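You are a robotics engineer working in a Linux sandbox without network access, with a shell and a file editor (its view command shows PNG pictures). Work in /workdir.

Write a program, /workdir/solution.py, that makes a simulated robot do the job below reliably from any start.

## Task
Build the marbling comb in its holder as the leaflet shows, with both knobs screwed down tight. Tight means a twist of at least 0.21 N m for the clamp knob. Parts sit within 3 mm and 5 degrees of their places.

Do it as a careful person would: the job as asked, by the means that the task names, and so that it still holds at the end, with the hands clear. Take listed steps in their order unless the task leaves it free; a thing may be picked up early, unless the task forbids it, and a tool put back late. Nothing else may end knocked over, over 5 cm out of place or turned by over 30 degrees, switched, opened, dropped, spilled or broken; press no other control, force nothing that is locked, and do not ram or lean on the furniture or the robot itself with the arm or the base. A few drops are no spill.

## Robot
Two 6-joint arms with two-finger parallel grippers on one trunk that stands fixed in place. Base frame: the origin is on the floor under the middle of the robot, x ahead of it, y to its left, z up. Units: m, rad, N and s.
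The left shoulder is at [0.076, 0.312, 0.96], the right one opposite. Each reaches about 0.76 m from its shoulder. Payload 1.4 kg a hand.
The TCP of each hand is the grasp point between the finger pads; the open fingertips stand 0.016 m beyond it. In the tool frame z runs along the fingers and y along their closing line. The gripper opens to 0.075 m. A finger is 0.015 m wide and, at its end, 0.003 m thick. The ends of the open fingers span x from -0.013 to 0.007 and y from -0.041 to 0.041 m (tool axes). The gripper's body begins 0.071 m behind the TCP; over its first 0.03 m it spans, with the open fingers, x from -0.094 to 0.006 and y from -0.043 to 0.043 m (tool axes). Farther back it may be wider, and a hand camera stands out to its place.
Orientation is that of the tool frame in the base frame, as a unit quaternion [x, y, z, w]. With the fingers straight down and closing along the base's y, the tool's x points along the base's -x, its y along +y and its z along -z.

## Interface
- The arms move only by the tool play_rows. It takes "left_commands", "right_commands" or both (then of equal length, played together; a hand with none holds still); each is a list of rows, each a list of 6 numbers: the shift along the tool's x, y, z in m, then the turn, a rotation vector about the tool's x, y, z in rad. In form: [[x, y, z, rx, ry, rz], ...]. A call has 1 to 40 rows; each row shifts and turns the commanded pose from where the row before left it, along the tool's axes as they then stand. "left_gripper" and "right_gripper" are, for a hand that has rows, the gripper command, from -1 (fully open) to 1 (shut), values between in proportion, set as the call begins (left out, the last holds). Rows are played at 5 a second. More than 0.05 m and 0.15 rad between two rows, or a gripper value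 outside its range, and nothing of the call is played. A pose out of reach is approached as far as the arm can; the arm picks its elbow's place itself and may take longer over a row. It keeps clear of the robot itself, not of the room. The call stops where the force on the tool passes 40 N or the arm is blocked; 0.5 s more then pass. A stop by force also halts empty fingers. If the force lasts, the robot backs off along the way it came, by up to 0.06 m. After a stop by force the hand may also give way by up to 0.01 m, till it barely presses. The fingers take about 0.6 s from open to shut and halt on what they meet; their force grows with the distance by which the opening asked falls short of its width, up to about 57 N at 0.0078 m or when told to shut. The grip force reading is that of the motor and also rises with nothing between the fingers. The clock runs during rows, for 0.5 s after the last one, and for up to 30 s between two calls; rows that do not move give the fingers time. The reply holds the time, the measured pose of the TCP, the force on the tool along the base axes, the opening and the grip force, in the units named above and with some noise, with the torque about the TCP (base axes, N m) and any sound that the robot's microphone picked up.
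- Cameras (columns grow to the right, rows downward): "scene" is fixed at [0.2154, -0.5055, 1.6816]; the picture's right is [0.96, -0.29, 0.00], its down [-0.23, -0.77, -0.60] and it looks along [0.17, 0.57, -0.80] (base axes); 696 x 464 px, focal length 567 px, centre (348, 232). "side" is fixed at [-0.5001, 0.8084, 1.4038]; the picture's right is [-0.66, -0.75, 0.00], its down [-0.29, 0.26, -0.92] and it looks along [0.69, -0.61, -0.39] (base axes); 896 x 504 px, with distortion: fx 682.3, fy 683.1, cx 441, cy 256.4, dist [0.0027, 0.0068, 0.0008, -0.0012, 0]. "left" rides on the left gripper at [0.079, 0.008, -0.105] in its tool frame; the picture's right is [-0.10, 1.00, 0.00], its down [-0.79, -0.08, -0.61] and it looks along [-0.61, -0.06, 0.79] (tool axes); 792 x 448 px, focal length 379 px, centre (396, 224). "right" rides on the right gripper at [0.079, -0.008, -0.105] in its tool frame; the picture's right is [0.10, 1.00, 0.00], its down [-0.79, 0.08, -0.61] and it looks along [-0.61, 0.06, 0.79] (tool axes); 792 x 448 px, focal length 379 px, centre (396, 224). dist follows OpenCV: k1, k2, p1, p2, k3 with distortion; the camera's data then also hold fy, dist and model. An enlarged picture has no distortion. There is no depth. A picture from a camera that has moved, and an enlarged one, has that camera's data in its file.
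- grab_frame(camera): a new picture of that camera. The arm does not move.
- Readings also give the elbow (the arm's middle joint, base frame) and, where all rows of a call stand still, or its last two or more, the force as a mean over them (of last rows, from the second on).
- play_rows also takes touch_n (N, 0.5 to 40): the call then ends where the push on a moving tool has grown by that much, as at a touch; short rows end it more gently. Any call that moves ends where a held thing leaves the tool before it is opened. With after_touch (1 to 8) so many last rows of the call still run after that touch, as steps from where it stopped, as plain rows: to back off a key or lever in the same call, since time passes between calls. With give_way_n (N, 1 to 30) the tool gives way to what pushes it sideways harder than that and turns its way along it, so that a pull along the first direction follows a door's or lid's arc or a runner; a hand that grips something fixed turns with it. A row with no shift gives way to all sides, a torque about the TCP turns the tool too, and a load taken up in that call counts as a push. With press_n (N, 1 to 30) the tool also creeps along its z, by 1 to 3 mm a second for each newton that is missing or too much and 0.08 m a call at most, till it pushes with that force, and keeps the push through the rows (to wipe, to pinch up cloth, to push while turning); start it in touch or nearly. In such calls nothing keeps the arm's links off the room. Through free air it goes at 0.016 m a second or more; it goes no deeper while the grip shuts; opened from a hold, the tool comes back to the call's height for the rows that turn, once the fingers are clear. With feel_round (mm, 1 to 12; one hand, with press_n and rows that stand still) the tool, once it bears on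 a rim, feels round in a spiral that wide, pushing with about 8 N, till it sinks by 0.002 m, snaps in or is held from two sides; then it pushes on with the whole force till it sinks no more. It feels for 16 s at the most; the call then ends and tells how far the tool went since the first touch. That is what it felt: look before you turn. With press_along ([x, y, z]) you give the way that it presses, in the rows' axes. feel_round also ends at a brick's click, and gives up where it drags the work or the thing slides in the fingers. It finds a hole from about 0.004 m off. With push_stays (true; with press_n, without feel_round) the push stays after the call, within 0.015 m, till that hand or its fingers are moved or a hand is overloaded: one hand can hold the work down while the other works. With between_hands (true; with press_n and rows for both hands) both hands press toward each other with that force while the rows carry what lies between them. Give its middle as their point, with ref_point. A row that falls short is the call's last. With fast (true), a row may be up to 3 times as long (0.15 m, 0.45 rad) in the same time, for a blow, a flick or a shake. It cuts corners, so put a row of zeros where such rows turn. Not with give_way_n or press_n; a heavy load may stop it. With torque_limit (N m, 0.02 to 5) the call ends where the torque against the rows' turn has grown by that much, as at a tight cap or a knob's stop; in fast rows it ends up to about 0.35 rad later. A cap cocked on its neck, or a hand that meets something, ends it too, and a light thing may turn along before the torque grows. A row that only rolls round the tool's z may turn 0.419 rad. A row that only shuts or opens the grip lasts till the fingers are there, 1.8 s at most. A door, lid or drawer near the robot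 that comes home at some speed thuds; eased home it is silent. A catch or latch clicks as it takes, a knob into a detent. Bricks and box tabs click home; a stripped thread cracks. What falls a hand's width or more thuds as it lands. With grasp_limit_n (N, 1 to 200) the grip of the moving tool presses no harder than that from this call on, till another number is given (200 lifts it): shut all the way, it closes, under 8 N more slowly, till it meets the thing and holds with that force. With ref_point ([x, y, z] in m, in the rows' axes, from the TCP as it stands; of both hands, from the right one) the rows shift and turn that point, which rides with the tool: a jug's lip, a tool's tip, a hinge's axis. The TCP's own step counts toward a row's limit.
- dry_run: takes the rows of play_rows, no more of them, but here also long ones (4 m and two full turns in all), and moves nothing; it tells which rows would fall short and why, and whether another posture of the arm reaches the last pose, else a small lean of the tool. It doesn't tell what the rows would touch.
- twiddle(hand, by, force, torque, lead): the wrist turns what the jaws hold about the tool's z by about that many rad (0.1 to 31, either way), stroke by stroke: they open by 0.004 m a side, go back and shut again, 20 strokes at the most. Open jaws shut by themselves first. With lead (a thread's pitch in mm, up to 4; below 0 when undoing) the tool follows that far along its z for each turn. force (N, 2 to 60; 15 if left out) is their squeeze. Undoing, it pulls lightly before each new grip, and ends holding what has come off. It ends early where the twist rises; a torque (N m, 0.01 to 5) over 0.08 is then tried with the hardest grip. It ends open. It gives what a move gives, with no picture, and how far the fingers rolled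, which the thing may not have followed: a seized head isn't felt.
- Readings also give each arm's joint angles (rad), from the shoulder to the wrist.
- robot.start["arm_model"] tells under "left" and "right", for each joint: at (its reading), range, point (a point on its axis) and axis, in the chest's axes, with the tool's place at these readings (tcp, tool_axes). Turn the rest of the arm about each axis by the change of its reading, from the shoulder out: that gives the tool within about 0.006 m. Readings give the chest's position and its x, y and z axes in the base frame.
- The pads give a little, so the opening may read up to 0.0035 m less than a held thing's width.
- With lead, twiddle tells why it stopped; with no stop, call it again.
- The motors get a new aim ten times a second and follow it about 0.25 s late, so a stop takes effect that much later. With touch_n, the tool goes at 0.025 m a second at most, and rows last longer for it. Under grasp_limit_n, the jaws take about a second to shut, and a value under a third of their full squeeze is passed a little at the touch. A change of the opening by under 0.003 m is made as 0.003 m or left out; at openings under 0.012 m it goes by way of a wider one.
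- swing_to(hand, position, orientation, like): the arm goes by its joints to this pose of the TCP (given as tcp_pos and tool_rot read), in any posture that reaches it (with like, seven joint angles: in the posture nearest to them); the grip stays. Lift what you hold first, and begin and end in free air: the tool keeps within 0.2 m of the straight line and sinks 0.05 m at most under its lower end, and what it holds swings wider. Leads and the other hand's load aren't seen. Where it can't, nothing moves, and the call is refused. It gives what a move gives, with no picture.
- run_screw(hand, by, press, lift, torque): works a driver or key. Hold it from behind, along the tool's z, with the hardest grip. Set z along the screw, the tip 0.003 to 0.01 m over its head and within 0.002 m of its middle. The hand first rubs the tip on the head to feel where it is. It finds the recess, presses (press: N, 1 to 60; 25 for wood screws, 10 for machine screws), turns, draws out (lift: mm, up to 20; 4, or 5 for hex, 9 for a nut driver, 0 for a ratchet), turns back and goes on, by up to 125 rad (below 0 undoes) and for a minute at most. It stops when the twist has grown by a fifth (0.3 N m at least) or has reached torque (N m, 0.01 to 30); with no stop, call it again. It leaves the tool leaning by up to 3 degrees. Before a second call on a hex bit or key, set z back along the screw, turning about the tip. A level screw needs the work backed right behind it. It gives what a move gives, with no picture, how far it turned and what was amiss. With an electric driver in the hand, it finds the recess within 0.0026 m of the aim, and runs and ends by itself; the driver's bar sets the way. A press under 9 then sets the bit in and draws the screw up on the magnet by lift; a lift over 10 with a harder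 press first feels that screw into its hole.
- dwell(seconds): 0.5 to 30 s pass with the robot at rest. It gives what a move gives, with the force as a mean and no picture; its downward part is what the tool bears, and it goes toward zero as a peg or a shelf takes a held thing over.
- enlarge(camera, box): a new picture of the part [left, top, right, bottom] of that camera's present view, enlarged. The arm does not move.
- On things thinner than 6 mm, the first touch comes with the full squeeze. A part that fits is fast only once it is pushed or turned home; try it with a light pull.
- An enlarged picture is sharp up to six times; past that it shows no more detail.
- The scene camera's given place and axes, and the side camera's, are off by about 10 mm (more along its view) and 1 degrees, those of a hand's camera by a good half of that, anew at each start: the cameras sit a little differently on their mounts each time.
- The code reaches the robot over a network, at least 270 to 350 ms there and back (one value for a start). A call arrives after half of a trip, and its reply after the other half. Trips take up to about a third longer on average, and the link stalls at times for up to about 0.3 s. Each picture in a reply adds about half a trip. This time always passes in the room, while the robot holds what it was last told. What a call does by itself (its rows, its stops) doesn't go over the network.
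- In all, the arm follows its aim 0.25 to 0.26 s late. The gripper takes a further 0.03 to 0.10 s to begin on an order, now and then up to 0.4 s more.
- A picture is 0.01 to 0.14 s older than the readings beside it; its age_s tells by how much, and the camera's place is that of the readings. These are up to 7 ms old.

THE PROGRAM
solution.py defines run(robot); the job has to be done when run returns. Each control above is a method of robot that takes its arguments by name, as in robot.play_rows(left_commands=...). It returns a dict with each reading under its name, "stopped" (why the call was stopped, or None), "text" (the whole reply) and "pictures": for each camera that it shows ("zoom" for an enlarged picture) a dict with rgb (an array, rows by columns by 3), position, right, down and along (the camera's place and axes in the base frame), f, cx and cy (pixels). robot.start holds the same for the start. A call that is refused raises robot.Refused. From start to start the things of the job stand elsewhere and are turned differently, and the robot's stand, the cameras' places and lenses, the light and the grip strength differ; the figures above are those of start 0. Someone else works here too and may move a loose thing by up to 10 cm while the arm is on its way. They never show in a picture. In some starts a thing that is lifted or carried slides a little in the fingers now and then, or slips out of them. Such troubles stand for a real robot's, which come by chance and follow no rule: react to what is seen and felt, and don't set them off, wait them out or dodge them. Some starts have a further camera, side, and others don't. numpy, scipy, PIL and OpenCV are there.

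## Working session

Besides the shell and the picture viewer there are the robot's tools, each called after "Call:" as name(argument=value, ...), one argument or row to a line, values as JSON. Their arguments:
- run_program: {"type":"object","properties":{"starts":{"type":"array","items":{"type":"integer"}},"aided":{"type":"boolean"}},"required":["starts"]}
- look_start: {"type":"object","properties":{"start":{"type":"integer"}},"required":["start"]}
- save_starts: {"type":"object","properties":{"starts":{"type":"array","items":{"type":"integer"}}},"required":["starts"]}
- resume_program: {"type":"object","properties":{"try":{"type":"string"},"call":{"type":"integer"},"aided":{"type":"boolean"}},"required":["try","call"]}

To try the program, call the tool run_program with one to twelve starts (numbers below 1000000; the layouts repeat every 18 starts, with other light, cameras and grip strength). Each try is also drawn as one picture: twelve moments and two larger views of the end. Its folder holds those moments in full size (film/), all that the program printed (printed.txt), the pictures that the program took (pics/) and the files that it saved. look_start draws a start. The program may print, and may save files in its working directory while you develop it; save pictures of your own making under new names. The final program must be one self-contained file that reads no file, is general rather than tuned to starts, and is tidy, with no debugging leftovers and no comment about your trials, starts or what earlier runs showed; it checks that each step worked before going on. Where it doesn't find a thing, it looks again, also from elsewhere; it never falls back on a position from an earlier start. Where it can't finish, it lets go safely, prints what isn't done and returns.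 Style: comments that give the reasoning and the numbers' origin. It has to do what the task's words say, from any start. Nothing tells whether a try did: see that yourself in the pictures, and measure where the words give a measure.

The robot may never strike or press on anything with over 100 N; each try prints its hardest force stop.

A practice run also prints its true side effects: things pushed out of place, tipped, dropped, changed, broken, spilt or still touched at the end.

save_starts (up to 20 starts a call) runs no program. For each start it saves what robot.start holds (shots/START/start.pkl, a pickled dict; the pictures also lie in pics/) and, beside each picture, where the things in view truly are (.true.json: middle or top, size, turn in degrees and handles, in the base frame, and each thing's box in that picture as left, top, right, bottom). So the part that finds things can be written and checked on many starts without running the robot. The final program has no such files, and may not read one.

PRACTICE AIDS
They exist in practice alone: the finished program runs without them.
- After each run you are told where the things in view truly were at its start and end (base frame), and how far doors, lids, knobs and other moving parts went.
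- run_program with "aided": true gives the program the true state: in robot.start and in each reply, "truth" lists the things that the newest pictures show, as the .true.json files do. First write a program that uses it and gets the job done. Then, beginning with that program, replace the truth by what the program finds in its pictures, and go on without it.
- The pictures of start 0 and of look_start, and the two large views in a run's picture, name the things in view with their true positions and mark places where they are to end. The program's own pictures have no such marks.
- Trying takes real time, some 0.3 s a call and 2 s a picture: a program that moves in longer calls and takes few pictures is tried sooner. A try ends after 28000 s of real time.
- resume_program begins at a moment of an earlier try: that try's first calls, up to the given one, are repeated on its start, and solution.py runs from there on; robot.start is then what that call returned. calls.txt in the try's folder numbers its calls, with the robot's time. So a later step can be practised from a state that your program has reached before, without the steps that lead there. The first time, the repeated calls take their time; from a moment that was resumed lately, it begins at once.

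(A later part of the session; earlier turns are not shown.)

```bash
cd /workdir; cat src/05_dev.py src/10_geometry.py src/30_arm.py
```

```text
import pickle as _pickle, time as _time, os as _os  # DEV
import numpy as _np  # DEV
_np.set_printoptions(precision=4, suppress=True, linewidth=200)  # DEV
_LOG = None  # DEV
_VIEWS = []  # DEV
_ONLINE = [False]  # DEV
def note(*a):  # DEV
    global _LOG  # DEV
    if not _ONLINE[0]: return print(*a) if _os.environ.get('V') else None  # DEV
    _LOG = _LOG or open('log.txt', 'w')  # DEV
    print(*a, file=_LOG, flush=True)  # DEV
def keep_view(v, mount):  # DEV
    _VIEWS.append(dict(side=v.side, angles=v.angles, opening=v.opening, p=v.pose.p, R=v.pose.R, white=v.white, mount=(mount.p, mount.R)))  # DEV
    v.number = len(_VIEWS) - 1; note('view', v.number)  # DEV
    if _ONLINE[0]: _pickle.dump(_VIEWS, open('views.pkl', 'wb'))  # DEV
def dump_views(name, views, **more):  # DEV
    _pickle.dump(dict(views=[dict(side=v.side, p=v.pose.p, R=v.pose.R, f=v.f, c=v.centre, white=v.white, covered=_np.packbits(v.covered), rgb=(v.rgb // 255).astype("u1")) for v in views], **more), open(name, 'wb'))  # DEV
UNITS = _np.r_[[1e-3] * 3, [_np.pi / 180] * 3]  # DEV
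_KEPT = []  # DEV
def keep(view, *things):  # DEV
    _KEPT.append((view.number, [(t.shape.name, t.pose.p, t.pose.R) for t in things]))  # DEV
    if _ONLINE[0]: _pickle.dump(_KEPT, open('kept.pkl', 'wb'))  # DEV
class Counting:  # DEV
    def __init__(s, robot): s.robot, s.start, s.Refused, s.calls = robot, robot.start, robot.Refused, 0  # DEV
    def __getattr__(s, name):  # DEV
        def call(**k):  # DEV
            s.calls += 1; s.last = getattr(s.robot, name)(**k); return s.last  # DEV
        return call  # DEV
def checkpoint(b, name):  # DEV
    P = lambda T: (_np.array(T.p), _np.array(T.R)); T = lambda t: t and (t.shape.name, P(t.pose))  # DEV
    calls = getattr(b.arms['left'].robot, 'calls', 0); note('CHECKPOINT', name, calls)  # DEV
    arms = {h: dict(offsets=a.offsets, white=a.white, width=a.width, picture_shift=a.picture_shift, mount=P(a.mount), aim=P(a.aim), load=T(a.load), lens={k: v for k, v in a.lens.items() if k != 'rgb'}) for h, a in b.arms.items()}  # DEV
    if _ONLINE[0]: _pickle.dump(dict(calls=calls, arms=arms, holder=P(b.holder.pose), loose=list(map(T, b.loose)), fitted=list(map(T, b.fitted)), leaflet=T(b.leaflet), at_work=[a.side for a in b.at_work]), open(f'state_{name}.pkl', 'wb'))  # DEV
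def restore(kind, robot, d):  # DEV
    S = {x.name: x for x in list(globals().values()) if isinstance(x, Shape)}; T = lambda t: t and Thing(S[t[0]], Pose(*t[1]))  # DEV
    robot.start = dict(robot.dwell(seconds=0.5), pictures={h: dict(a['lens'], rgb=_np.full((448, 792, 3), 128, _np.uint8)) for h, a in d['arms'].items()})  # DEV
    b = kind(robot); robot.calls += d['calls']  # DEV
    for h, a in d['arms'].items(): vars(b.arms[h]).update(a, mount=Pose(*a['mount']), aim=Pose(*a['aim']), load=T(a['load']), lens=robot.start['pictures'][h])  # DEV
    b.calibration.holder, b.loose, b.fitted, b.leaflet, b.at_work = Pose(*d['holder']), list(map(T, d['loose'])), list(map(T, d['fitted'])), T(d['leaflet']), {b.arms[h] for h in d['at_work']}  # DEV
    return b  # DEV
FIRST = [0]  # DEV
OVER, LIMIT = [0], [3000]  # DEV
import collections
import contextlib
import functools
import itertools

import cv2
import numpy as np
from scipy.ndimage import map_coordinates
from scipy.spatial import cKDTree
from scipy.spatial.transform import Rotation

cv2.setNumThreads(1)

MM = 1e-3
DEG = np.pi / 180
UP = np.array([0.0, 0.0, 1.0])
SIDE = {"left": 1, "right": -1}


class Trouble(Exception):
    """A step did not work; the caller looks again and tries anew."""


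# ---------------------------------------------------------------- geometry

def unit(v):
    v = np.asarray(v, float)
    return v / np.maximum(norm(v), 1e-12)[..., None]


def norm(v):
    return np.sqrt(np.einsum("...i,...i", v, v))


def turn(vector):
    """Rotation matrices of rotation vectors."""
    vector = np.asarray(vector, float)
    matrices = Rotation.from_rotvec(vector.reshape(-1, 3)).as_matrix()
    return matrices.reshape(vector.shape + (3,))


def turn_vector(matrix):
    return Rotation.from_matrix(matrix.reshape(-1, 3, 3)).as_rotvec().reshape(matrix.shape[:-1])


def about(axis, angle):
    """Rotation matrices about the x (0), y (1) or z (2) axis."""
    return turn(np.multiply.outer(angle, np.eye(3)[axis]))


def wrap(angle, period=2 * np.pi):
    return (angle + period / 2) % period - period / 2


def bearing(v):
    return np.arctan2(v[..., 1], v[..., 0])


def grid(*axes):
    return np.stack(np.meshgrid(*axes, indexing="ij"), -1).reshape(-1, len(axes))


class Pose:
    """A rigid placement, or a stack of them; `@` applies it to a pose or to points."""

    def __init__(self, p=(0, 0, 0), R=np.eye(3)):
        p, R = np.asarray(p, float), np.asarray(R, float)
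        if p.shape[:-1] != R.shape[:-2]:
            stack = np.broadcast_shapes(p.shape[:-1], R.shape[:-2])
            p, R = np.broadcast_to(p, stack + (3,)), np.broadcast_to(R, stack + (3, 3))
        self.p, self.R = p, R

    def __matmul__(self, other):
        if isinstance(other, Pose):
            return Pose(self.p + (self.R @ other.p[..., None])[..., 0], self.R @ other.R)
        points = np.asarray(other, float)
        if points.ndim == 1:
            return self.p + self.R @ points
        return np.swapaxes(self.R @ np.swapaxes(points, -1, -2) + self.p[..., None], -1, -2)

    def __add__(self, shift):
        return Pose(self.p + shift, self.R)

    def __getitem__(self, index):
        return Pose(self.p[index], self.R[index])

    def inv(self):
        back = np.swapaxes(self.R, -1, -2)
        return Pose(-(back @ self.p[..., None])[..., 0], back)

    @property
    def yaw(self):
        return bearing(self.R[..., 0])

    def turned(self, vector, centre):
        """This pose swung by a rotation vector round a fixed point."""
        R = turn(vector)
        return Pose(centre + (R @ (self.p - centre)[..., None])[..., 0], R @ self.R)

    def minus(self, other):
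        """Shift and rotation vector that lead from the other pose to this one."""
        return np.concatenate([self.p - other.p, turn_vector(self.R @ np.swapaxes(other.R, -1, -2))], -1)


def level(p, yaw=0.0):
    return Pose(p, about(2, yaw))


def hand_turn(heading, tilt):
    """Tool axes with a level closing line and the fingers tilted from straight down toward `heading`."""
    return about(2, heading) @ about(1, np.pi - np.asarray(tilt))


def jacobian(function, x):
    here = function(x)
    return np.column_stack([(function(x + 1e-6 * e) - here) / 1e-6 for e in np.eye(len(x))])


def gauss_newton(residuals, x, steps=4):
    """Least squares on residuals given in standard deviations (those beyond 3 count ever less).

    Returns the solution and its covariance.
    """
    x = np.array(x, float)
    for _ in range(steps):
        r = residuals(x)
        J = jacobian(residuals, x)
        weighted = J.T / np.hypot(1, r / 3)
        x -= np.linalg.solve(weighted @ J, weighted @ r)
    return x, np.linalg.inv(weighted @ J)


RANDOM = np.random.default_rng(0)


def in_pieces(function, items, size):
    """Calls a function on a long array piece by piece, which spares the memory."""
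    return np.concatenate([function(items[first:first + size]) for first in range(0, max(len(items), 1), size)])


def anneal(score, spread, count=3000, rounds=7):
    """The best-scoring vector within +-spread, by random search in shrinking steps."""
    spread = np.asarray(spread, float)
    x = RANDOM.uniform(-1, 1, (4 * count, len(spread))) * spread
    for k in range(rounds):
        best = x[np.argsort(-in_pieces(score, x, 500))[:60]]
        x = best[RANDOM.integers(60, size=count)] + RANDOM.normal(size=(count, len(spread))) * spread * 0.2 * 0.6 ** k
        x[:60] = best
    scores = in_pieces(score, x, 500)
    return x[scores.argmax()], scores.max()


# ---------------------------------------------------------------- solids
# A solid gives the edges that a camera at `eye` sees (points and tangents), tells which
# points it hides, and how far points are from it.

def line_points(a, b, step):
    n = int(np.clip(round(norm(b - a) / step), 2, 60))  # long edges must not outvote the short ones
    return a + (np.arange(n)[:, None] + 0.5) / n * (b - a), np.tile(unit(b - a), (n, 1))


def spaced(a, b, step=5 * MM):
    return np.linspace(a, b, int(np.linalg.norm(b - a) / step) + 2)


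def arc_points(centre, radius, first, last, step):
    n = max(4, int(round((last - first) * radius / step)))
    a = first + (last - first) * (np.arange(n) + 0.5) / n
    return centre + radius * np.c_[np.cos(a), np.sin(a), 0 * a], np.c_[-np.sin(a), np.cos(a), 0 * a]


def polygon(radius, corners, centre=(0, 0)):
    """A regular polygon whose flats are `radius` from its middle, one of them facing +x."""
    a = 2 * np.pi * (np.arange(corners) + 0.5) / corners
    return np.c_[np.cos(a), np.sin(a)] * radius / np.cos(np.pi / corners) + centre


class Prism:
    """An upright prism on a convex, counter-clockwise polygon."""

    def __init__(self, corners, foot, top, step=6 * MM):
        self.corners, self.foot, self.top, self.step = np.array(corners, float), foot, top, step
        sides = unit(np.roll(self.corners, -1, 0) - self.corners)
        outward = np.c_[sides[:, 1], -sides[:, 0], np.zeros(len(sides))]
        self.normals = np.vstack([outward, UP, -UP])
        self.offsets = np.r_[(outward[:, :2] * self.corners).sum(1), top, -foot]

    def edges(self, eye):
        facing, n, found = self.normals @ eye > self.offsets, len(self.corners), []
        for i in range(n):
            a, b = self.corners[i], self.corners[(i + 1) % n]
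            for other, start, end in ((n, np.r_[a, self.top], np.r_[b, self.top]),
                                      (n + 1, np.r_[a, self.foot], np.r_[b, self.foot]),
                                      ((i - 1) % n, np.r_[a, self.foot], np.r_[a, self.top])):
                if facing[i] or facing[other]:
                    found.append(line_points(start, end, self.step))
        return found

    def hides(self, eye, points, margin):
        room, speed = self.offsets + margin - points @ self.normals.T, (eye - points) @ self.normals.T
        t = room / np.where(np.abs(speed) < 1e-12, 1e-12, speed)
        return np.where(speed < 0, t, 0).max(1).clip(0) < np.where(speed >= 0, t, 1).min(1).clip(None, 1)

    def distance(self, points):
        beyond = self.normals @ points.T - self.offsets[:, None]
        side, end = beyond[:-2].max(0), beyond[-2:].max(0)
        return np.where((side > 0) & (end > 0), np.hypot(side, end), np.maximum(side, end))

    def skin(self):
        """Points on the sides and top, 5 mm apart at most: too close for a fingertip to pass between."""
        ring = np.vstack([spaced(a, b) for a, b in zip(self.corners, np.roll(self.corners, -1, 0))])
        top = grid(*map(spaced, self.corners.min(0), self.corners.max(0)), [self.top])
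        sides = [np.c_[ring, np.full(len(ring), z)] for z in spaced(self.foot, self.top)]
        return np.vstack(sides + [top[self.distance(top) < 1e-6]])


def box(xs, ys, zs, step=6):
    """A box from its extents in mm."""
    (x0, x1), (y0, y1), (z0, z1) = (np.sort(v) * MM for v in (xs, ys, zs))
    return Prism([(x0, y0), (x1, y0), (x1, y1), (x0, y1)], z0, z1, step * MM)


class Rod(Prism):
    """An upright cylinder, or a cone with two radii (foot, top); sizes in mm."""

    def __init__(self, radii, zs, centre=(0, 0), rims=(True, True), step=1.0):
        self.radii, self.rims = np.broadcast_to(radii, 2) * MM, rims
        self.centre = np.r_[centre, 0] * MM
        outline = polygon(0.97 * self.radii.min(), 12, self.centre[:2])
        super().__init__(outline, zs[0] * MM, zs[1] * MM, step * MM)

    def edges(self, eye):
        v, found = eye - self.centre, []
        slope = (self.radii[1] - self.radii[0]) / (self.top - self.foot)
        cosine = (self.radii[0] + slope * (v[2] - self.foot)) / np.hypot(v[0], v[1])
        facing, half = bearing(v), np.arccos(np.clip(cosine, -1, 1))
        ends = self.centre + self.foot * UP, self.centre + self.top * UP
        if abs(cosine) < 1:
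            for a in (facing - half, facing + half):
                out = np.array([np.cos(a), np.sin(a), 0])
                found.append(line_points(ends[0] + self.radii[0] * out, ends[1] + self.radii[1] * out, self.step))
        for end, radius, whole, drawn in zip(ends, self.radii, (v[2] < self.foot, v[2] > self.top), self.rims):
            seen = np.pi if whole else half
            if drawn and seen > 0:
                found.append(arc_points(end, radius, facing - seen, facing + seen, self.step))
        return found


class Mark:
    """Something that shows edges but has no body."""

    def hides(self, eye, points, margin):
        return np.zeros(len(points), bool)

    def skin(self):
        return np.zeros((0, 3))


class Hole(Mark):
    """The rim of a hole in a top face; sizes in mm."""

    def __init__(self, centre, radius):
        self.centre, self.radius = np.array(centre) * MM, radius * MM

    def edges(self, eye):
        return [arc_points(self.centre, self.radius, 0, 2 * np.pi, 0.8 * MM)] if eye[2] > self.centre[2] else []


class Wire(Mark):
    """A line through given points that shows as an edge from wherever it is looked at."""

    def __init__(self, points, step):
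        self.points, self.step = points, step

    def edges(self, eye):
        return [line_points(a, b, self.step) for a, b in zip(self.points, self.points[1:])]


class Shape:
    """Solids that make up one kind of thing, and patches (colour, points) that help to find it."""

    def __init__(self, name, solids, patches=()):
        self.name, self.solids, self.patches = name, solids, patches
        skin = np.vstack([solid.skin() for solid in solids])
        self.skin = skin[np.unique((skin / (1.5 * MM)).round(), axis=0, return_index=True)[1]]


class Thing:
    """A shape at a pose."""

    def __init__(self, shape, pose):
        self.shape, self.pose = shape, pose

    def at(self, pose):
        return Thing(self.shape, pose)

    def hides(self, eye, points, margin=0.7 * MM):
        back = self.pose.inv
        eye, points = back @ eye, back @ points
        return np.any([solid.hides(eye, points, margin) for solid in self.shape.solids], 0)

    def distance(self, points):
        back, solids = self.pose.inv, [solid for solid in self.shape.solids if not isinstance(solid, Mark)]
        gaps = in_pieces(lambda some: np.min([solid.distance(back @ some) for solid in solids], 0), points.reshape(-1, 3), 5000)
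        return gaps.reshape(points.shape[:-1])

# ---------------------------------------------------------------- the arms
# Link sizes and joint ranges are those of robot.start["arm_model"]. The six angles used here are:
# bearing, lean of the upper arm, bend of the elbow, bend of the wrist, side swing and roll.

UPPER_ARM, FOREARM, WRIST_LINK = 0.264, 0.25224, 0.074
< truncated lines 355-424 >
..., 2, 3))
    out = y - opening / 2 / MM
    parts = [(0.8 * (far - x), x - near, -out, 0.92 * (out - thick), z - 15.5, -71 - z),  # the fingers
             (-94 - x, x - 9, y - 45, z + 68, -101 - z),  # their drive
             (np.hypot(x + 44, y) - 35, z + 101, -260 - z),  # the wrist
             (-x, x - 80, y - 18, z + 100, -140 - z),  # the camera's bracket
             (norm(points - camera) / MM - CAMERA_RADIUS,)]
    return functools.reduce(np.minimum, (functools.reduce(np.maximum, part) for part in parts)) * MM


def hand_corners(openings):
    """For each opening, the points of the hand, camera aside, that can be its lowest."""
    slices = np.array([(x, s * y, z, s) for z, far, near, thick in FINGER_SLICES for x in (far, near) for y in (0, thick) for s in (-1, 1)])
    corners = np.vstack([slices, grid((-94, 9), (-45, 45), (-68, -101), [0])])
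    return corners[:, :3] * MM + np.multiply.outer(openings / 2, np.outer(corners[:, 3], [0, 1, 0]))


# A hand as the other hand has to reckon with it: fingers, drive, wrist and camera.
HAND = Shape("hand", [box((-45, 9), (-40, 40), (-35, 16)), box((-94, 9), (-48, 48), (-101, -35)),
                      box((-82, -6), (-38, 38), (-260, -101)), box((9, 108), (-32, 32), (-140, -85))])
HAND.skin = HAND.skin[::5]


class Arm:
    """One arm. Poses are true poses in the base frame: the joints' offsets are put in and taken out here."""

    def __init__(self, robot, side):
        self.robot, self.side, self.base = robot, side, arm_base(side)
        self.offsets, self.mount, self.white = np.zeros(6), nominal_mount(side), None
        self.load, self.width = None, 0.0  # the thing held, in the tool frame, and the opening that it gave
        self.lens = robot.start["pictures"][side]
        self.take(robot.start)
        self.aim, self.rests = self.read, 0  # the pose last commanded, as the motors would read it
        # The place given with a picture is about a millimetre off the motors' readings, by a steady shift.
        self.picture_shift = (View(self.lens).pose @ nominal_mount(side).inv).p - self.read.p

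    def take(self, reply):
        self.reply = reply
        self.read = Pose(reply[self.side + "_tcp_pos"], Rotation.from_quat(reply[self.side + "_tool_rot"]).as_matrix())
        self.opening = reply[self.side + "_opening"]
        self.force = np.array(reply.get(self.side + "_mean force", reply[self.side + "_ft_force"]))
        self.torque = np.array(reply[self.side + "_torque"])

    @property
    def pose(self):
        return forward(self.side, inverse(self.side, self.read) + self.offsets)

    def held(self, pose=None):
        """The thing in the hand, where it is now or would be with the tool at a pose."""
        return self.load.at((pose or self.pose) @ self.load.pose)

    def check_load(self):
        if self.load and self.opening < max(self.width - 4 * MM, self.width / 2):
            name, self.load = self.load.shape.name, None
            raise Trouble(f"a {name} has slipped out of the fingers")

    def joints(self, pose):
        return inverse(self.side, pose) - self.offsets

    def leeway(self, pose):
        """How far, in rad, the nearest joint stays from its limit at a pose (negative: out of reach)."""
        q = self.joints(pose)
        return np.minimum(q - JOINT_LOW, JOINT_HIGH - q).min(-1)

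    def play(self, aims, opening=None, hold=0, **options):
        """Plays one row for each aim; returns why it stopped early, if it did."""
        if _ONLINE[0] and self.reply["clock"] > LIMIT[0]: raise TimeoutError  # DEV
        aims = list(aims)
        aims += [aims[-1] if aims else self.aim] * hold
        if opening is not None:
            options[self.side + "_gripper"] = float(np.clip(1 - opening / 0.0375, -1, 1))
        for first in range(0, len(aims), 40):
            rows, before = [], self.aim
            for aim in aims[first:first + 40]:
                step, self.aim = self.aim.inv @ aim, aim
                rows.append(np.r_[step.p, turn_vector(step.R)].tolist())
            try:
                self.take(self.robot.play_rows(**{self.side + "_commands": rows}, **options))
            except self.robot.Refused as refusal:
                self.aim = before
                raise Trouble(f"the robot refuses a move: {refusal}") from refusal
            lag = self.aim.minus(self.read)
            note("play", self.side, self.reply["clock"], len(rows), self.pose.p, (lag[:3] / MM).round(1), (lag[3:] / DEG).round(1), self.force, self.torque, self.opening, self.reply[self.side + "_grip_force"], self.reply["stopped"] or "", *[l for l in self.reply["text"].splitlines() if "sound" in l.lower() or "hear" in l.lower()])  # DEV
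            if self.reply["stopped"] or norm(lag[:3]) > 0.02:
                note("STOP", self.reply["text"][:600])  # DEV
                if not self.reply["stopped"] and norm(self.force) > 8:  # the aim still holds and makes the arm press
                    self.line(self.read)
                    return "it has met something"
                self.aim, self.rests = self.read, 0  # the robot has dropped its old aim
                return self.reply["stopped"] or "fell short"
        return None

    def find_aim(self):
        """After a stop the aim is only roughly known. At rest in free air it lies at the tool, give or take 2 mm."""
        if norm(self.force) < 8:
            self.rests += 1
            change = self.read.minus(self.aim) / min(self.rests, 5)
            self.aim = self.aim.turned(change[3:], self.aim.p) + change[:3]

    def swing(self, *poses, pace=1.0, **options):
        """Goes through poses on straight lines in joint space, which stay within the joints' ranges."""
        q, aims = inverse(self.side, self.aim), []
        for pose in poses:
            goal = self.joints(pose)
            fine = forward(self.side, np.linspace(q, goal, 21))
            steps = np.abs(fine[1:].minus(fine[:-1]))
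            rows = 20 * max(norm(steps[:, :3]).max() / 0.046, norm(steps[:, 3:]).max() / 0.14) / pace
            aims += list(forward(self.side, np.linspace(q, goal, int(rows) + 2)[1:]))
            q = goal
        return self.play(aims, **options)

    def command(self, pose):
        """What the motors read when the tool is truly at a pose."""
        return forward(self.side, self.joints(pose))

    def line(self, aim, pace=1.0, **options):
        """Moves the aim on a straight line."""
        start, change = self.aim, aim.minus(self.aim)
        rows = int(max(norm(change[:3]) / 0.046, norm(change[3:]) / 0.14) / pace) + 1
        steps = np.linspace(0, 1, rows + 1)[1:, None] * change
        return self.play(start.turned(steps[:, 3:], start.p) + steps[:, :3], **options)

    def shift(self, change, **options):
        """Moves the tool by a vector, keeping the strain with which the soft joints now follow their aim."""
        return self.line(self.aim_for(self.pose + change), **options)

    def rise(self, height, **options):
        """Lifts the tool by a height, or as far as the arm reaches."""
        for step in np.linspace(height, 0, 5, endpoint=False):
            if self.leeway(self.pose + step * UP) > min(0, self.leeway(self.pose)) - 0.1:
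                return self.shift(step * UP, **options)
        return None

    def aim_for(self, pose):
        """The aim that takes the tool to a pose if each joint trails its aim as it does now."""
        trail = inverse(self.side, self.aim) - inverse(self.side, self.read)
        return forward(self.side, self.joints(pose) + trail)

    def settle(self, goal, point=(0, 0, 0), within=(0.6 * MM, 1.2 * MM), tries=6, **options):
        """Corrects the aim till a point of the tool is where the goal pose has it, `within` (level, in height)."""
        for attempt in range(tries + 1):
            error = self.pose @ point - goal @ point
            note("settle", (error / MM).round(1), (self.pose.minus(goal)[3:] / DEG).round(1))  # DEV
            if norm(error[:2]) < within[0] and abs(error[2]) < within[1]:
                return True
            aim = self.aim_for(goal)
            blocked = norm(self.force) > 12 or (norm(aim.p - self.read.p) > 14 * MM and attempt > 0)  # beyond the joints' friction
            if attempt == tries or blocked or self.line(aim, hold=2, **options):
                return False

    def foresee(self, opening=None):
        """A view that only tells where points would show in a picture taken now."""
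        view = View(self.lens, self.pose @ self.mount, self.white)
        view.covered = finger_cover(view, self.mount, self.opening if opening is None else opening)
        return view

    def look(self, at=None, width=None):
        """A picture from the hand's camera; enlarged to `width` metres round the point `at`, if given."""
        if at is None:
            picture = self.robot.grab_frame(camera=self.side)["pictures"][self.side]
        else:
            whole = self.foresee()
            half = np.array([1, 0.565]) * np.clip(whole.f * width / 2 / norm(at - whole.pose.p), 66, 390)
            middle = np.clip(whole.project(at), half, whole.size - half)
            box_ = np.r_[middle - half, middle + half].tolist()
            picture = self.robot.enlarge(camera=self.side, box=box_)["pictures"]["zoom"]
        view = View(picture, white=None if at is None else self.white)
        read = view.pose @ nominal_mount(self.side).inv + -self.picture_shift
        note("look", self.side, (read.minus(self.read)[:3] / MM).round(2), (read.minus(self.read)[3:] / DEG).round(2))  # DEV
        self.read = read  # the arm creeps on for a second after a move, and this reading is the newer one
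        view.side, view.angles, view.opening = self.side, inverse(self.side, read), self.opening
        self.place(view)
        keep_view(view, self.mount)  # DEV
        return view

    def place(self, view):
        """Gives a view its camera's pose by the present calibration."""
        view.pose = forward(self.side, view.angles + self.offsets) @ self.mount
        view.covered = finger_cover(view, self.mount, view.opening)

    def find_mount(self, views):
        """Finds where the camera truly sits from the open fingers' outline, dark against what lies behind."""
        wires = [Wire(on_finger(FINGER_OUTLINE, s, self.opening)[::s], 1.5 * MM) for s in (-1, 1)]
        fingers = Thing(Shape("fingers", wires), Pose())
        for view in views:
            view.pose, view.covered = nominal_mount(self.side), np.zeros_like(view.covered)
        points, tangents = (v[::3] for v in outline(views[0], fingers))
        along = unit(views[0].project(points + 1e-4 * tangents) - views[0].project(points))
        outward = 3 * np.c_[along[:, 1], -along[:, 0]]

        def contrast(shifts):
            pixels = views[0].project(points + shifts[:, None])
            steps = [view.brightness(pixels + outward) - view.brightness(pixels - outward) for view in views]
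            return np.clip(steps, -0.3, 0.3).mean((0, 2))

        shift, _ = anneal(contrast, [15 * MM] * 3, 1000)
        fit = track(views, fingers.at(Pose(shift)), [5 * MM] * 3 + [0.2 * DEG] * 3, (4, 3, 2))
        if fit.share > 0.85:
            self.mount = fit.pose.inv @ nominal_mount(self.side)
        for view in views:
            self.place(view)
        note("mount", self.side, fit.share, (self.mount.minus(nominal_mount(self.side)) / [MM, MM, MM, DEG, DEG, DEG]).round(2))  # DEV
        return fit.share > 0.85


class Calibration:
    """The holder's pose and both arms' offsets, fitted to all pictures of the holder so far.

    The motors' readings are degrees off, but by offsets that stay put: with them the tool is known to
    under a millimetre. The unknowns are the holder (x, y, z, yaw) and, for each arm, six joint offsets
    and a small shift of the camera and turn round the TCP, of which the fingers' outline tells little.
    """

    USUAL = np.r_[0.6, 0, 0.811, 0, np.zeros(24)]
    SPREAD = np.r_[0.045, 0.045, 0.004, 0.04, np.tile([0.03, 0.012, 0.012, 0.05, 0.04, 0.04] + [0.0002] * 3 + [0.005] * 3, 2)]
    NOISE = np.diag([0.6 * MM] * 3 + [0.12 * DEG] * 3) ** 2  # what the joints' play leaves unexplained

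    def __init__(self, arms):
        self.arms, self.x, self.covariance = arms, self.USUAL.copy(), np.diag(self.SPREAD ** 2)
        self.mounts, self.sightings = {}, {side: [] for side in arms}
        self.holder = level(self.x[:3])

    def unknowns(self, side, x):
        own = x[4:16] if side == "left" else x[16:]
        return own[:6], self.mounts[side].turned(own[9:], np.zeros(3)) + own[6:9]

    def add(self, view, fit):
        """Takes in one sighting of the holder, tracked round the camera's place."""
        whiten = np.linalg.cholesky(np.linalg.inv(4 * np.linalg.inv(fit.information) + self.NOISE)).T
        camera, sightings = fit.pose.inv @ view.pose, self.sightings[view.side]
        sightings.append((view.angles, camera.p, camera.R, whiten))
        del sightings[8:-30]  # the first, widely spread ones and the latest
        stacks = {side: [np.array(v) for v in zip(*seen)] for side, seen in self.sightings.items() if seen}

        def residuals(x):
            parts = [(x - self.USUAL) / self.SPREAD]
            for side, (angles, p, R, whiten) in stacks.items():
                offsets, mount = self.unknowns(side, x)
                error = (level(x[:3], x[3]) @ Pose(p, R)).minus(forward(side, angles + offsets) @ mount)
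                parts.append((whiten @ error[..., None]).ravel())
            return np.concatenate(parts)

        self.x, self.covariance = gauss_newton(residuals, self.x, 4 if len(sightings) < 6 else 1)
        self.holder = level(self.x[:3], self.x[3])
        for side in stacks:
            self.arms[side].offsets, self.arms[side].mount = self.unknowns(side, self.x)

    def doubt(self, view):
        """A root of the covariance with which the holder's pose round this view's camera is foreseen."""
        self.mounts.setdefault(view.side, self.arms[view.side].mount)

        def camera(x):
            offsets, mount = self.unknowns(view.side, x)
            seen = self.holder @ level(x[:3], x[3]).inv @ forward(view.side, view.angles + offsets) @ mount
            return seen.minus(view.pose)

        J = jacobian(camera, self.x)
        return np.linalg.cholesky(J @ self.covariance @ J.T + 4 * self.NOISE)

    def sight(self, view, tries=4):
        """Finds the empty holder in a view from an arm that is not yet well known, and learns from it."""
        for _ in range(tries):
            if self.sightings[view.side] and len(outline(view, Thing(HOLDER, self.holder))[0]) < 250:
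                break
            fit = locate([view], Thing(HOLDER, self.holder), self.doubt(view), pivot=view.pose.p, tries=0)
            note("sight", view.side, 0, round(fit.share, 2), fit.count)  # DEV
            if fit.share > 0.86 and fit.count > 250:
                self.add(view, fit)
                return True
        return False
```

```bash
cd /workdir; cat src/50_handling.py
```

```text
# ---------------------------------------------------------------- taking and setting down
# A grip is a part's pose in the tool frame. The camera rides under a hand that reaches out, so few
# grips suit both the place where a part lies and the one where it belongs: the planner tries them all,
# and has the part set down and taken anew if none does.

Grips = collections.namedtuple("Grips", "poses width firm fit")  # firm, fit: worth for carrying and for fitting, 0 to 1
Plan = collections.namedtuple("Plan", "score arm grip width tool stop")  # stop: the tool's pose for setting down, if need be


def pinches(width, depths, steepest):
    """Grips across a round part, its origin at given depths along the fingers, at all tilts from its axis."""
    tilt, depth = grid(np.r_[np.arange(-177.5, 25, 7.5), np.arange(25, 75, 2.5), np.arange(75, 180, 7.5)], depths).T
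    poses = Pose(np.outer(depth * MM, UP), np.swapaxes(hand_turn(0, tilt * DEG), -1, -2))
    firm = 1 - 0.03 * (depth - depths[0])
    fit = np.where((tilt >= steepest) & (tilt < 75), firm - 0.6 * ((tilt - 45) * DEG) ** 2, 0)  # at 45 degrees the camera sees most
    return Grips(poses, np.full(len(tilt), width * MM), firm, fit)


def edge_grips(width, offsets, heights):
    """Grips from above across a strip, at places along it, with the fingers' leading corner at given heights."""
    along, heading, tilt, z = grid(offsets, (-90, 90), np.arange(-10, 41, 10), heights).T
    R, corner = hand_turn(heading * DEG, tilt * DEG), np.outer(np.clip(tilt / 20, -1, 1), [6, 0, 0]) + 15.3 * UP
    poses = Pose((np.c_[0 * z, along, z] - (R @ corner[..., None])[..., 0]) * MM, R).inv
    firm = 1 - 0.3 * (along / offsets[-1]) ** 2 - 0.3 * (tilt * DEG) ** 2 - 0.04 * (z - heights[0])
    return Grips(poses, np.full(len(z), width * MM), firm, firm)


def face_grips(underside, top, across):
    """Grips on a strip from its near side, with a level hand and one finger above the other."""
    along, heading, roll = grid((-30, 0, 30), np.arange(-50, 51, 10), (-90, 90)).T
    R = hand_turn(heading * DEG, 90 * DEG) @ about(2, roll * DEG)
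    poses = Pose((np.outer(along, [0, 1, 0]) + [across, 0, (underside + top) / 2]) * MM, R).inv
    fit = 1 - 0.1 * (along / 30) ** 2 - 0.3 * (heading * DEG) ** 2
    return Grips(poses, np.full(len(fit), (top - underside) * MM), fit, fit)


GRIPS = {THICK: pinches(12, (7, 10.5, 14), 25), THIN: pinches(12, (7, 10.5, 14), 25), PEG: pinches(16, (7, 10, 12.5), 25),
         KNOB: pinches(29.6, (5, 8), 25),
         CORK: edge_grips(44, np.arange(-140, 141, 20), (-8.5, -3.3)),  # the second is for a cork on the bare table
         CLAMP: edge_grips(HANDLE_WIDTH, np.arange(-60, 61, 20), (4, 10))}
FACE_GRIPS = {CORK: face_grips(-CORK_THICKNESS, 0, -6), CLAMP: face_grips(-CLAMP_THICKNESS, HANDLE_HEIGHT, -2)}
SQUEEZE = {THICK: 20, THIN: 20, PEG: 25, KNOB: 25, CORK: 25, CLAMP: 50}  # N
PLAY = 10 * MM  # the fingers open this much wider than a part
HOVER = 25 * MM * UP
HANDS_APART = 65 * MM  # along a strip that both hands hold
HEADINGS = np.arange(0, 360, 10) * DEG


def standing(thing):
    return thing.pose.R[2, 2] > 0.9


def stances(thing):
    """Poses that the closing fingers make a part take, with their closing line level, and how little each turns it."""
    p, axis = thing.pose.p, thing.pose.R[:, 2]
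    if thing.shape in THICKNESS:  # within 5 degrees, the pads right it
        return thing.pose @ Pose(R=about(1, np.array([0, -4]) * DEG)), np.array([1, 0.8])
    if standing(thing) and thing.shape is not KNOB:
        return level(p, HEADINGS), np.ones(len(HEADINGS))
    if standing(thing):
        flat, skew = grid(np.arange(8) * np.pi / 4, np.array([-12, 0, 12]) * DEG).T
        return level(p, thing.pose.yaw + flat + skew), 1 - 3 * skew ** 2
    spin, skew = grid((0, np.pi), np.arange(-24, 25, 8) * DEG).T
    return Pose(p, about(2, bearing(axis) + skew) @ about(1, np.arccos(axis[2])) @ about(2, spin)), 1 - 2.5 * skew ** 2


def in_own_axes(pose, spread):
    """A spread (three shifts in mm, three turns in degrees) along a pose's own axes."""
    return np.kron(np.eye(2), pose.R) * np.maximum(spread, 0.01) * np.repeat([MM, DEG], 3)


def best_of(views, thing, guesses, spread, others, by_colour=True):
    """The best fit of a part from several guesses at its pose. A knob fits well at any turn, so all are tried for it."""
    fits = []
    for guess in guesses:
        fits.append(locate(views, thing.at(guess), in_own_axes(guess, spread), others, by_colour=by_colour, tries=4))
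        if fits[-1].share > 0.88 and thing.shape is not KNOB:
            break
    return max(fits, key=lambda fit: fit.score)


class Handler(Bench):
    """Takes parts up and sets them down."""

    def find(self, shape):
        for thing in self.loose:
            if thing.shape is shape:
                return thing
        raise Trouble(f"no {shape.name} is in sight")

    def nearest(self, thing):
        return min(self.arms.values(), key=lambda arm: norm(thing.pose.p - arm.base))

    # ------------------------------------------------------------ planning; scores run from 0 (impossible) to 1

    def reach(self, arm, poses, lift):
        """How well an arm reaches tool poses, and `lift` above them."""
        leeway = np.minimum(arm.leeway(poses), arm.leeway(poses + lift * UP))
        return np.clip(leeway / 0.25, 0, 1) * (1 - 0.08 * arm.joints(poses)[..., 4] ** 2)

    def room(self, arm, poses, openings, lift, without=()):
        """How much room a hand has to come down to tool poses from `lift` above."""
        score = np.ones(len(poses.p))
        for height in sorted({0, lift / 3, lift}):
            good = score > 0
            if good.any():
                gaps = self.clearance(arm, poses[good] + height * UP, openings[good], without)
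                score[good] = np.clip((gaps - MM) / (3.5 * MM), 0, score[good])
        return score

    def rate(self, arm, grips, poses, worth, openings, lift, without=()):
        """For each grip on a part that may be at any of the poses: the best score, times `worth`, and its tool pose."""
        tools = poses[None] @ grips.inv[:, None]
        bound, rows = self.reach(arm, tools, lift) * worth, np.arange(len(grips.p))
        score, choice = np.zeros(len(rows)), np.zeros(len(rows), int)
        for column in np.argsort(-bound).T:  # room is slow to reckon, so only where it can matter
            due = np.flatnonzero(bound[rows, column] > score + 0.02)
            if len(due):
                found = bound[due, column[due]] * self.room(arm, tools[due, column[due]], openings[due], lift, without)
                better = due[found > score[due]]
                score[better], choice[better] = found[found > score[due]], column[better]
        return score, tools[rows, choice]

    def stops(self, thing):
        """Where a part can be set down to be taken anew: for each place, the poses that are alike to the fingers."""
        others = self.things([thing])
        if thing.shape in THICKNESS:  # on its own half of the rack, or on the table in front of that
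            own = 38 if thing.shape is CORK else -38
            spots = np.r_[grid([own], np.arange(-48, 49, 16), [RACK_HEIGHT]), grid((-95, -125), (-50, 0, 50), [0])] * MM
            poses = self.find(RACK).pose @ level(spots[:, None] + THICKNESS[thing.shape] * UP, np.array([0, np.pi]))
            poses = poses[(self.holder.pose.inv @ poses.p[:, 0])[:, 0] > TABLE_FRONT + 0.04]
            points, others = poses[:, 0] @ thing.shape.skin[::3], [other for other in others if other.shape is not RACK]
            return poses[np.min([other.distance(points).min(-1) for other in others], 0) > 5 * MM]
        spots = self.holder.pose @ grid(np.arange(TABLE_FRONT + 0.05, 0.01, 0.015), np.arange(-0.45, 0.46, 0.015), [0.008 - BAR_HEIGHT])
        free, chosen = np.min([other.distance(spots) for other in others], 0).clip(0, 0.055), []
        free -= 0.03 * np.min([norm(spots - arm.base) for arm in self.arms.values()], 0)
        while len(chosen) < 14 and free.max() > 0.008:
            chosen.append(spots[free.argmax()] * [1, 1, 0] + self.table * UP)
            free[norm(spots - spots[free.argmax()]) < 0.07] = 0
        if thing.shape is KNOB:  # raised on an empty block, it can be taken by a flatter hand
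            chosen += [block.pose @ (-40 * MM * np.sign(block.pose.R[0, 1]) * np.eye(3)[1]) for block in self.loose if block.shape is BLOCK]
        rests = [poses[worth == 1] for poses, worth in (stances(thing.at(rest)) for rest in LYING[thing.shape])]
        poses = Pose([rest.p + at for at in chosen for rest in rests], [rest.R for _ in chosen for rest in rests])
        points = poses[:, 0] @ thing.shape.skin[::10] + 0.011 * UP
        return poses[np.min([other.distance(points).min(-1) for other in others], 0) > 0.01]

    def fitting(self, thing, goals, lift):
        """For each arm and grip: how well it brings a part to one of the goal poses."""
        grips = GRIPS[thing.shape]
        return np.array([self.rate(arm, grips.poses, goals, grips.fit[:, None], grips.width + PLAY - 2 * MM, lift, [thing])[0]
                         for arm in self.arms.values()])

    def stowing(self, arm, thing, holds, widths):
        """For each grip: how well the arm sets a part down with it, not far from where it is, and the tool's pose for that."""
        places = self.stops(thing)
        places = Pose(places.p.reshape(-1, 3), places.R.reshape(-1, 3, 3))
        if not len(places.p):
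            return np.zeros(len(widths)), None
        if thing.shape in THICKNESS:
            worth = 1 - 3 * norm(places.p - self.find(RACK).pose.p)
        else:
            worth = 1 / (1 + norm(places.p - thing.pose.p))
        return self.rate(arm, holds, places, worth, widths + PLAY, 0.04, [thing])

    def movable(self, thing):
        """For each arm and grip: how well it sets a part down somewhere."""
        grips = GRIPS[thing.shape]
        return np.array([self.stowing(arm, thing, grips.poses, grips.width)[0] * grips.firm for arm in self.arms.values()])

    def plan(self, thing, onward, stops=3):
        """How to take a part so that, with as few stops as can be, it ends in an arm and grip that `onward` scores well."""
        grips, arms = GRIPS[thing.shape], list(self.arms.values())
        openings, (poses, worth) = grips.width + PLAY, stances(thing)
        best, via, table = None, None, None
        for count in range(stops + 1):
            takes = [self.rate(arm, grips.poses, poses, worth * value[:, None], openings, 0.04, [thing]) for arm, value in zip(arms, onward)]
            scores = np.array([score for score, _ in takes])
            a, g = np.unravel_index(scores.argmax(), scores.shape)
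            if scores[a, g] > (1.25 * best.score if best else 0):
                best = Plan(scores[a, g], arms[a], grips.poses[g], grips.width[g], takes[a][1][g], via and via[a][g])
            if count == stops or best and best.score > 0.4:
                return best
            if table is None:  # how well each arm, with each grip, sets the part down at each stop or takes it there
                places = self.stops(thing)
                if not len(places.p):
                    return best
                tools = places[None] @ grips.poses.inv[:, None, None]
                table = np.array([self.reach(arm, tools, 0.04) for arm in arms])
                table[table < 0.3] = 0
                for arm, score in zip(arms, table):
                    due = np.nonzero(score)
                    score[due] *= self.room(arm, tools[due], openings[due[0]], 0, [thing])
            there = (table * onward[..., None, None]).max((0, 1, 3)) * (1 - 0.2 * norm(places.p[:, 0] - thing.pose.p))
            both = (np.sqrt(table) * there[:, None]).reshape(onward.shape + (-1,))
            onward = both.max(-1) * grips.firm
            via = [tools[(np.arange(len(choice)),) + np.unravel_index(choice, table.shape[2:])] for choice in both.argmax(-1)]

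    # ------------------------------------------------------------ doing

    def view_of(self, arm, thing, near=None, opening=0.0, strayed=0.0):
        """Goes and takes a picture of a part from close by, and of the table as far round it as it may have `strayed`."""
        shape, strip = thing.shape, thing.shape in THICKNESS
        points = thing.pose @ (shape.skin[::len(shape.skin) // 30] if strip else shape.patches[0][1])
        if strayed:
            points = np.r_[points, thing.pose.p + ring(0.6 * strayed / MM, 0)]
        self.go(arm, self.viewpoint(arm, points, opening, near, [thing]), None if arm.load else opening, hold=2)
        return arm.look(thing.pose @ (-0.01 * UP), 0.42 if strip else 0.13 + 2 * strayed)

    def inspect(self, arm, thing, near=None, opening=0.0, strayed=0.0):
        """Finds a loose part anew."""
        view, shape, pose = self.view_of(arm, thing, near, opening, strayed), thing.shape, thing.pose
        others = self.things([thing]) + ([arm.held()] if arm.load else [])
        if strayed:
            def moved(x):
                return thing.pose.turned(x[..., 2:] * UP, thing.pose.p) + x * [1, 1, 0]

            pose = moved(anneal(lambda x: colour_match(view, moved(x), shape.patches) - norm(x[:, :2]), [strayed, strayed, np.pi])[0])
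        if shape in THICKNESS:
            guesses = sorted(strip_rests(thing, self.table), key=lambda rest: norm((rest.minus(pose) * [1, 1, 1, 0.03, 0.03, 0])))
            guesses, spread = guesses + [pose], [3, 4, 1.5, 0.4, 1.5, 0.7]
        elif shape is KNOB:
            guesses, spread = [pose @ level((0, 0, 0), a * DEG) for a in (0, 22.5)], [2, 2, 0.7, 0.3, 0.3, 6]
        elif standing(thing):
            guesses, spread = [pose], [2, 2, 0.7, 1.5, 1.5, 0]
        else:  # from afar the head is found more surely than the way that the shaft points
            guesses, spread = [pose.turned(a * DEG * UP, pose.p) for a in (0, 45, -45, 90, -90, 135, -135, 180)], [0.7, 2, 2, 9, 1, 0]
        best = best_of([view], thing, guesses, spread, others)
        colour = colour_match(view, best.pose, shape.patches[:1], unseen=0.6)
        note("inspect", shape.name, round(best.share, 2), best.count, round(colour, 2), (best.pose.minus(thing.pose) / UNITS).round(1), "at", (self.holder.pose.inv @ best.pose.p / MM + 71 * UP).round(1))  # DEV
        keep(view, thing.at(best.pose))  # DEV
        if best.share < (0.66 if colour > 0.25 else 0.85):
            self.misses.append(thing)
            raise Trouble(f"a {shape.name} is not where it was")
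        thing.pose = best.pose

    def descend(self, arm, pose, point=0.01 * UP, within=0.9 * MM):
        """Comes straight down to a tool pose that is under the hand, and settles a point of the tool there."""
        def gap():
            return arm.pose @ point - pose @ point

        arm.settle(pose + gap()[2] * UP, point, (2 * MM, 5 * MM), 2)
        for _ in range(3):  # the joints' friction can pass for a touch
            if not arm.line(arm.aim_for(pose + 2 * MM * UP), pace=0.3, hold=2, touch_n=12):
                break
        if norm(gap()) < 8 * MM:
            arm.settle(pose, point, (within, 0.9 * MM), 5)
        if norm(gap()) > within + 3 * MM:
            raise Trouble(f"something is in the way of the {arm.side} hand")

    def grasp(self, arm, shape, width, squeeze):
        arm.play([], 0.0, hold=3, grasp_limit_n=squeeze)
        note("took", shape.name, round(width / MM, 1), round(arm.opening / MM, 1))  # DEV
        if abs(arm.opening - width + 1.2 * MM) > 3 * MM:  # the pads give a little
            arm.play([], max(width, arm.opening) + PLAY, hold=3)
            raise Trouble(f"the {arm.side} fingers missed a {shape.name}")
        arm.width = arm.opening

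    def hover(self, arm, thing, tool, opening):
        """Brings the open fingers right over a part, by sight. Returns the tool's pose for taking it.

        The joints' play leaves a hand up to 4 mm to one side, and a knob that one finger meets first tips over.
        """
        self.go(arm, tool + HOVER, opening, hold=2)
        for _ in range(4):
            point = tool @ (0.01 * UP)
            view = arm.look(point, 0.15)
            fit = locate([view], thing, [1.5 * MM, 1.5 * MM, MM] + [0.5 * DEG] * 3, self.things([thing]), point, by_colour=False, tries=2)
            shift = fit.pose @ (thing.pose.inv @ point) - point
            note("hover", round(fit.share, 2), fit.count, (shift / MM).round(1), (tool.R.T @ (arm.pose.p - tool.p - shift - HOVER) / MM).round(1))  # DEV
            keep(view, thing.at(fit.pose))  # DEV
            if fit.share < 0.7:
                if colour_match(view, thing.pose, thing.shape.patches[:1], unseen=0.6) < 0.08:
                    raise Trouble(f"a {thing.shape.name} has been moved")
                break
            thing.pose, tool = thing.pose + shift, tool + shift
            if abs((arm.pose.p - tool.p - HOVER) @ tool.R[:, 1]) < (1.2 if thing.shape is KNOB else 2.2) * MM:
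                break
            arm.line(arm.aim_for(tool + HOVER), hold=2)
        return tool

    def take(self, thing, plan):
        arm = plan.arm
        self.descend(arm, self.hover(arm, thing, plan.tool, plan.width + PLAY))
        try:
            self.grasp(arm, thing.shape, plan.width, SQUEEZE[thing.shape])
        except Trouble:
            self.misses.append(thing)
            raise
        self.loose.remove(thing)
        arm.load = thing.at(plan.grip)
        arm.rise(0.04, pace=0.3)
        arm.check_load()

    def let_go(self, arm, rise=0.03):
        """Opens the fingers and draws them away. Returns the part, where the hand left it."""
        thing = arm.held()
        arm.play([], arm.width + PLAY, hold=3)
        arm.load = None
        arm.rise(rise, pace=0.4, hold=1)
        return thing

    def set_down(self, arm, tool):
        rest = tool @ arm.load.pose
        self.go(arm, tool + HOVER, hold=1)
        with contextlib.suppress(Trouble):  # a part that has slid in the fingers touches down early
            self.descend(arm, tool + 0.5 * MM * UP)
        arm.check_load()
        self.loose.append(self.let_go(arm).at(rest))
        return self.loose[-1]

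    def put_away(self, arm):
        """Sets down whatever a hand holds, and returns it."""
        thing = arm.held()
        if thing.shape in THICKNESS and abs(arm.load.pose.R[1, 2]) > 0.7:  # a hand that holds it by its faces can't get low enough
            grips, taker = GRIPS[thing.shape], self.other(arm)
            apart = SIDE[taker.side] * (grips.poses.inv.p[:, 1] - arm.load.pose.inv.p[1]) > HANDS_APART
            best = (self.stowing(taker, thing, grips.poses, grips.width)[0] * grips.firm * apart).argmax()
            arm = self.hand_over(arm, grips.poses[best], grips.width[best])
        score, tools = self.stowing(arm, thing, arm.load.pose[None], np.array([arm.width]))
        return self.set_down(arm, tools[0] if score[0] else self.lowering(arm))

    def lowering(self, arm):
        """Where no usual rest is in reach: a tool pose with the held part just over the table, as flat as can be."""
        x, y, heading, tilt, roll = RANDOM.uniform([TABLE_FRONT + 0.07, -0.42, -2, -0.7, -1.6], [0, 0.42, 2, 1.3, 1.6], (20000, 5)).T
        skin = arm.load.shape.skin[::len(arm.load.shape.skin) // 30]
        parts = Pose(self.holder.pose @ np.c_[x, y, 0 * x], hand_turn(heading, tilt) @ about(2, roll) @ arm.load.pose.R)
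        heights = (parts @ skin)[..., 2]
        parts = (parts + np.outer(self.table + 2 * MM - heights.min(1), UP))[np.argsort(np.ptp(heights, axis=1))]
        parts = parts[self.reach(arm, parts @ arm.load.pose.inv, 0.03) > 0.3]
        parts = parts[np.min([thing.distance(parts @ skin).min(-1) for thing in self.things()], 0) > 0.015]
        tools = parts @ arm.load.pose.inv
        tools = tools[self.room(arm, tools, np.full(len(tools.p), arm.width + PLAY), 0.03) > 0.5]
        if not len(tools.p):
            raise Trouble(f"the {arm.side} hand finds no place for a {arm.load.shape.name}")
        return tools[0]

    def meeting(self, giver, holds, grip):
        """A pose in the air where a strip that one hand `holds` can be taken by the other with a grip."""
        taker = self.other(giver)
        x, y, z, yaw = RANDOM.uniform([0.3, -0.25, 0.9, -0.8], [0.55, 0.25, 1.03, 0.8], (6000, 4)).T
        places, back = level(np.c_[x, y, z], yaw), Pose(-0.05 * UP)
        leeway = np.min([arm.leeway(places @ own.inv @ step) for arm, own in ((giver, holds), (taker, grip)) for step in (Pose(), back)], 0)
        best = np.argsort(0.1 * np.abs(yaw) + 0.3 * np.abs(y) - 0.5 * x - np.minimum(leeway, 0.25))[:200]
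        best = best[leeway[best] > 0.05]
        for (arm, own), step in itertools.product(((giver, holds), (taker, grip)), (Pose(), back)):
            best = best[self.clearance(arm, places[best] @ own.inv @ step, 0.07) > 0.025]
        if not len(best):
            raise Trouble("the hands find no place to meet")
        note("meeting", places.p[best[0]], round(yaw[best[0]] / DEG), leeway[best[0]].round(2))  # DEV
        return places[best[0]]

    def hand_over(self, giver, grip, width):
        """Passes a strip to the other hand, which takes it with a grip. Returns that arm."""
        taker, strip, back = self.other(giver), giver.load, Pose(-0.05 * UP)
        self.go(giver, self.meeting(giver, strip.pose, grip) @ strip.pose.inv, pace=0.7, hold=2)
        giver.check_load()
        tool = giver.held().pose @ grip.inv
        self.at_work.add(taker)
        self.go(taker, tool @ back, width + 0.028, hold=1)
        taker.line(taker.aim_for(tool), pace=0.4, hold=2)
        taker.settle(tool, within=(1.5 * MM, 1.5 * MM), tries=2)
        try:
            self.grasp(taker, strip.shape, width, SQUEEZE[CLAMP])
        except Trouble:
            taker.line(taker.aim @ back, pace=0.3)
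            self.park(taker)
            raise
        taker.load, giver.load = strip.at(grip), None
        giver.play([], giver.width + 0.016, hold=3)
        giver.line(giver.aim @ back, pace=0.5)
        self.park(giver)
        return taker
```

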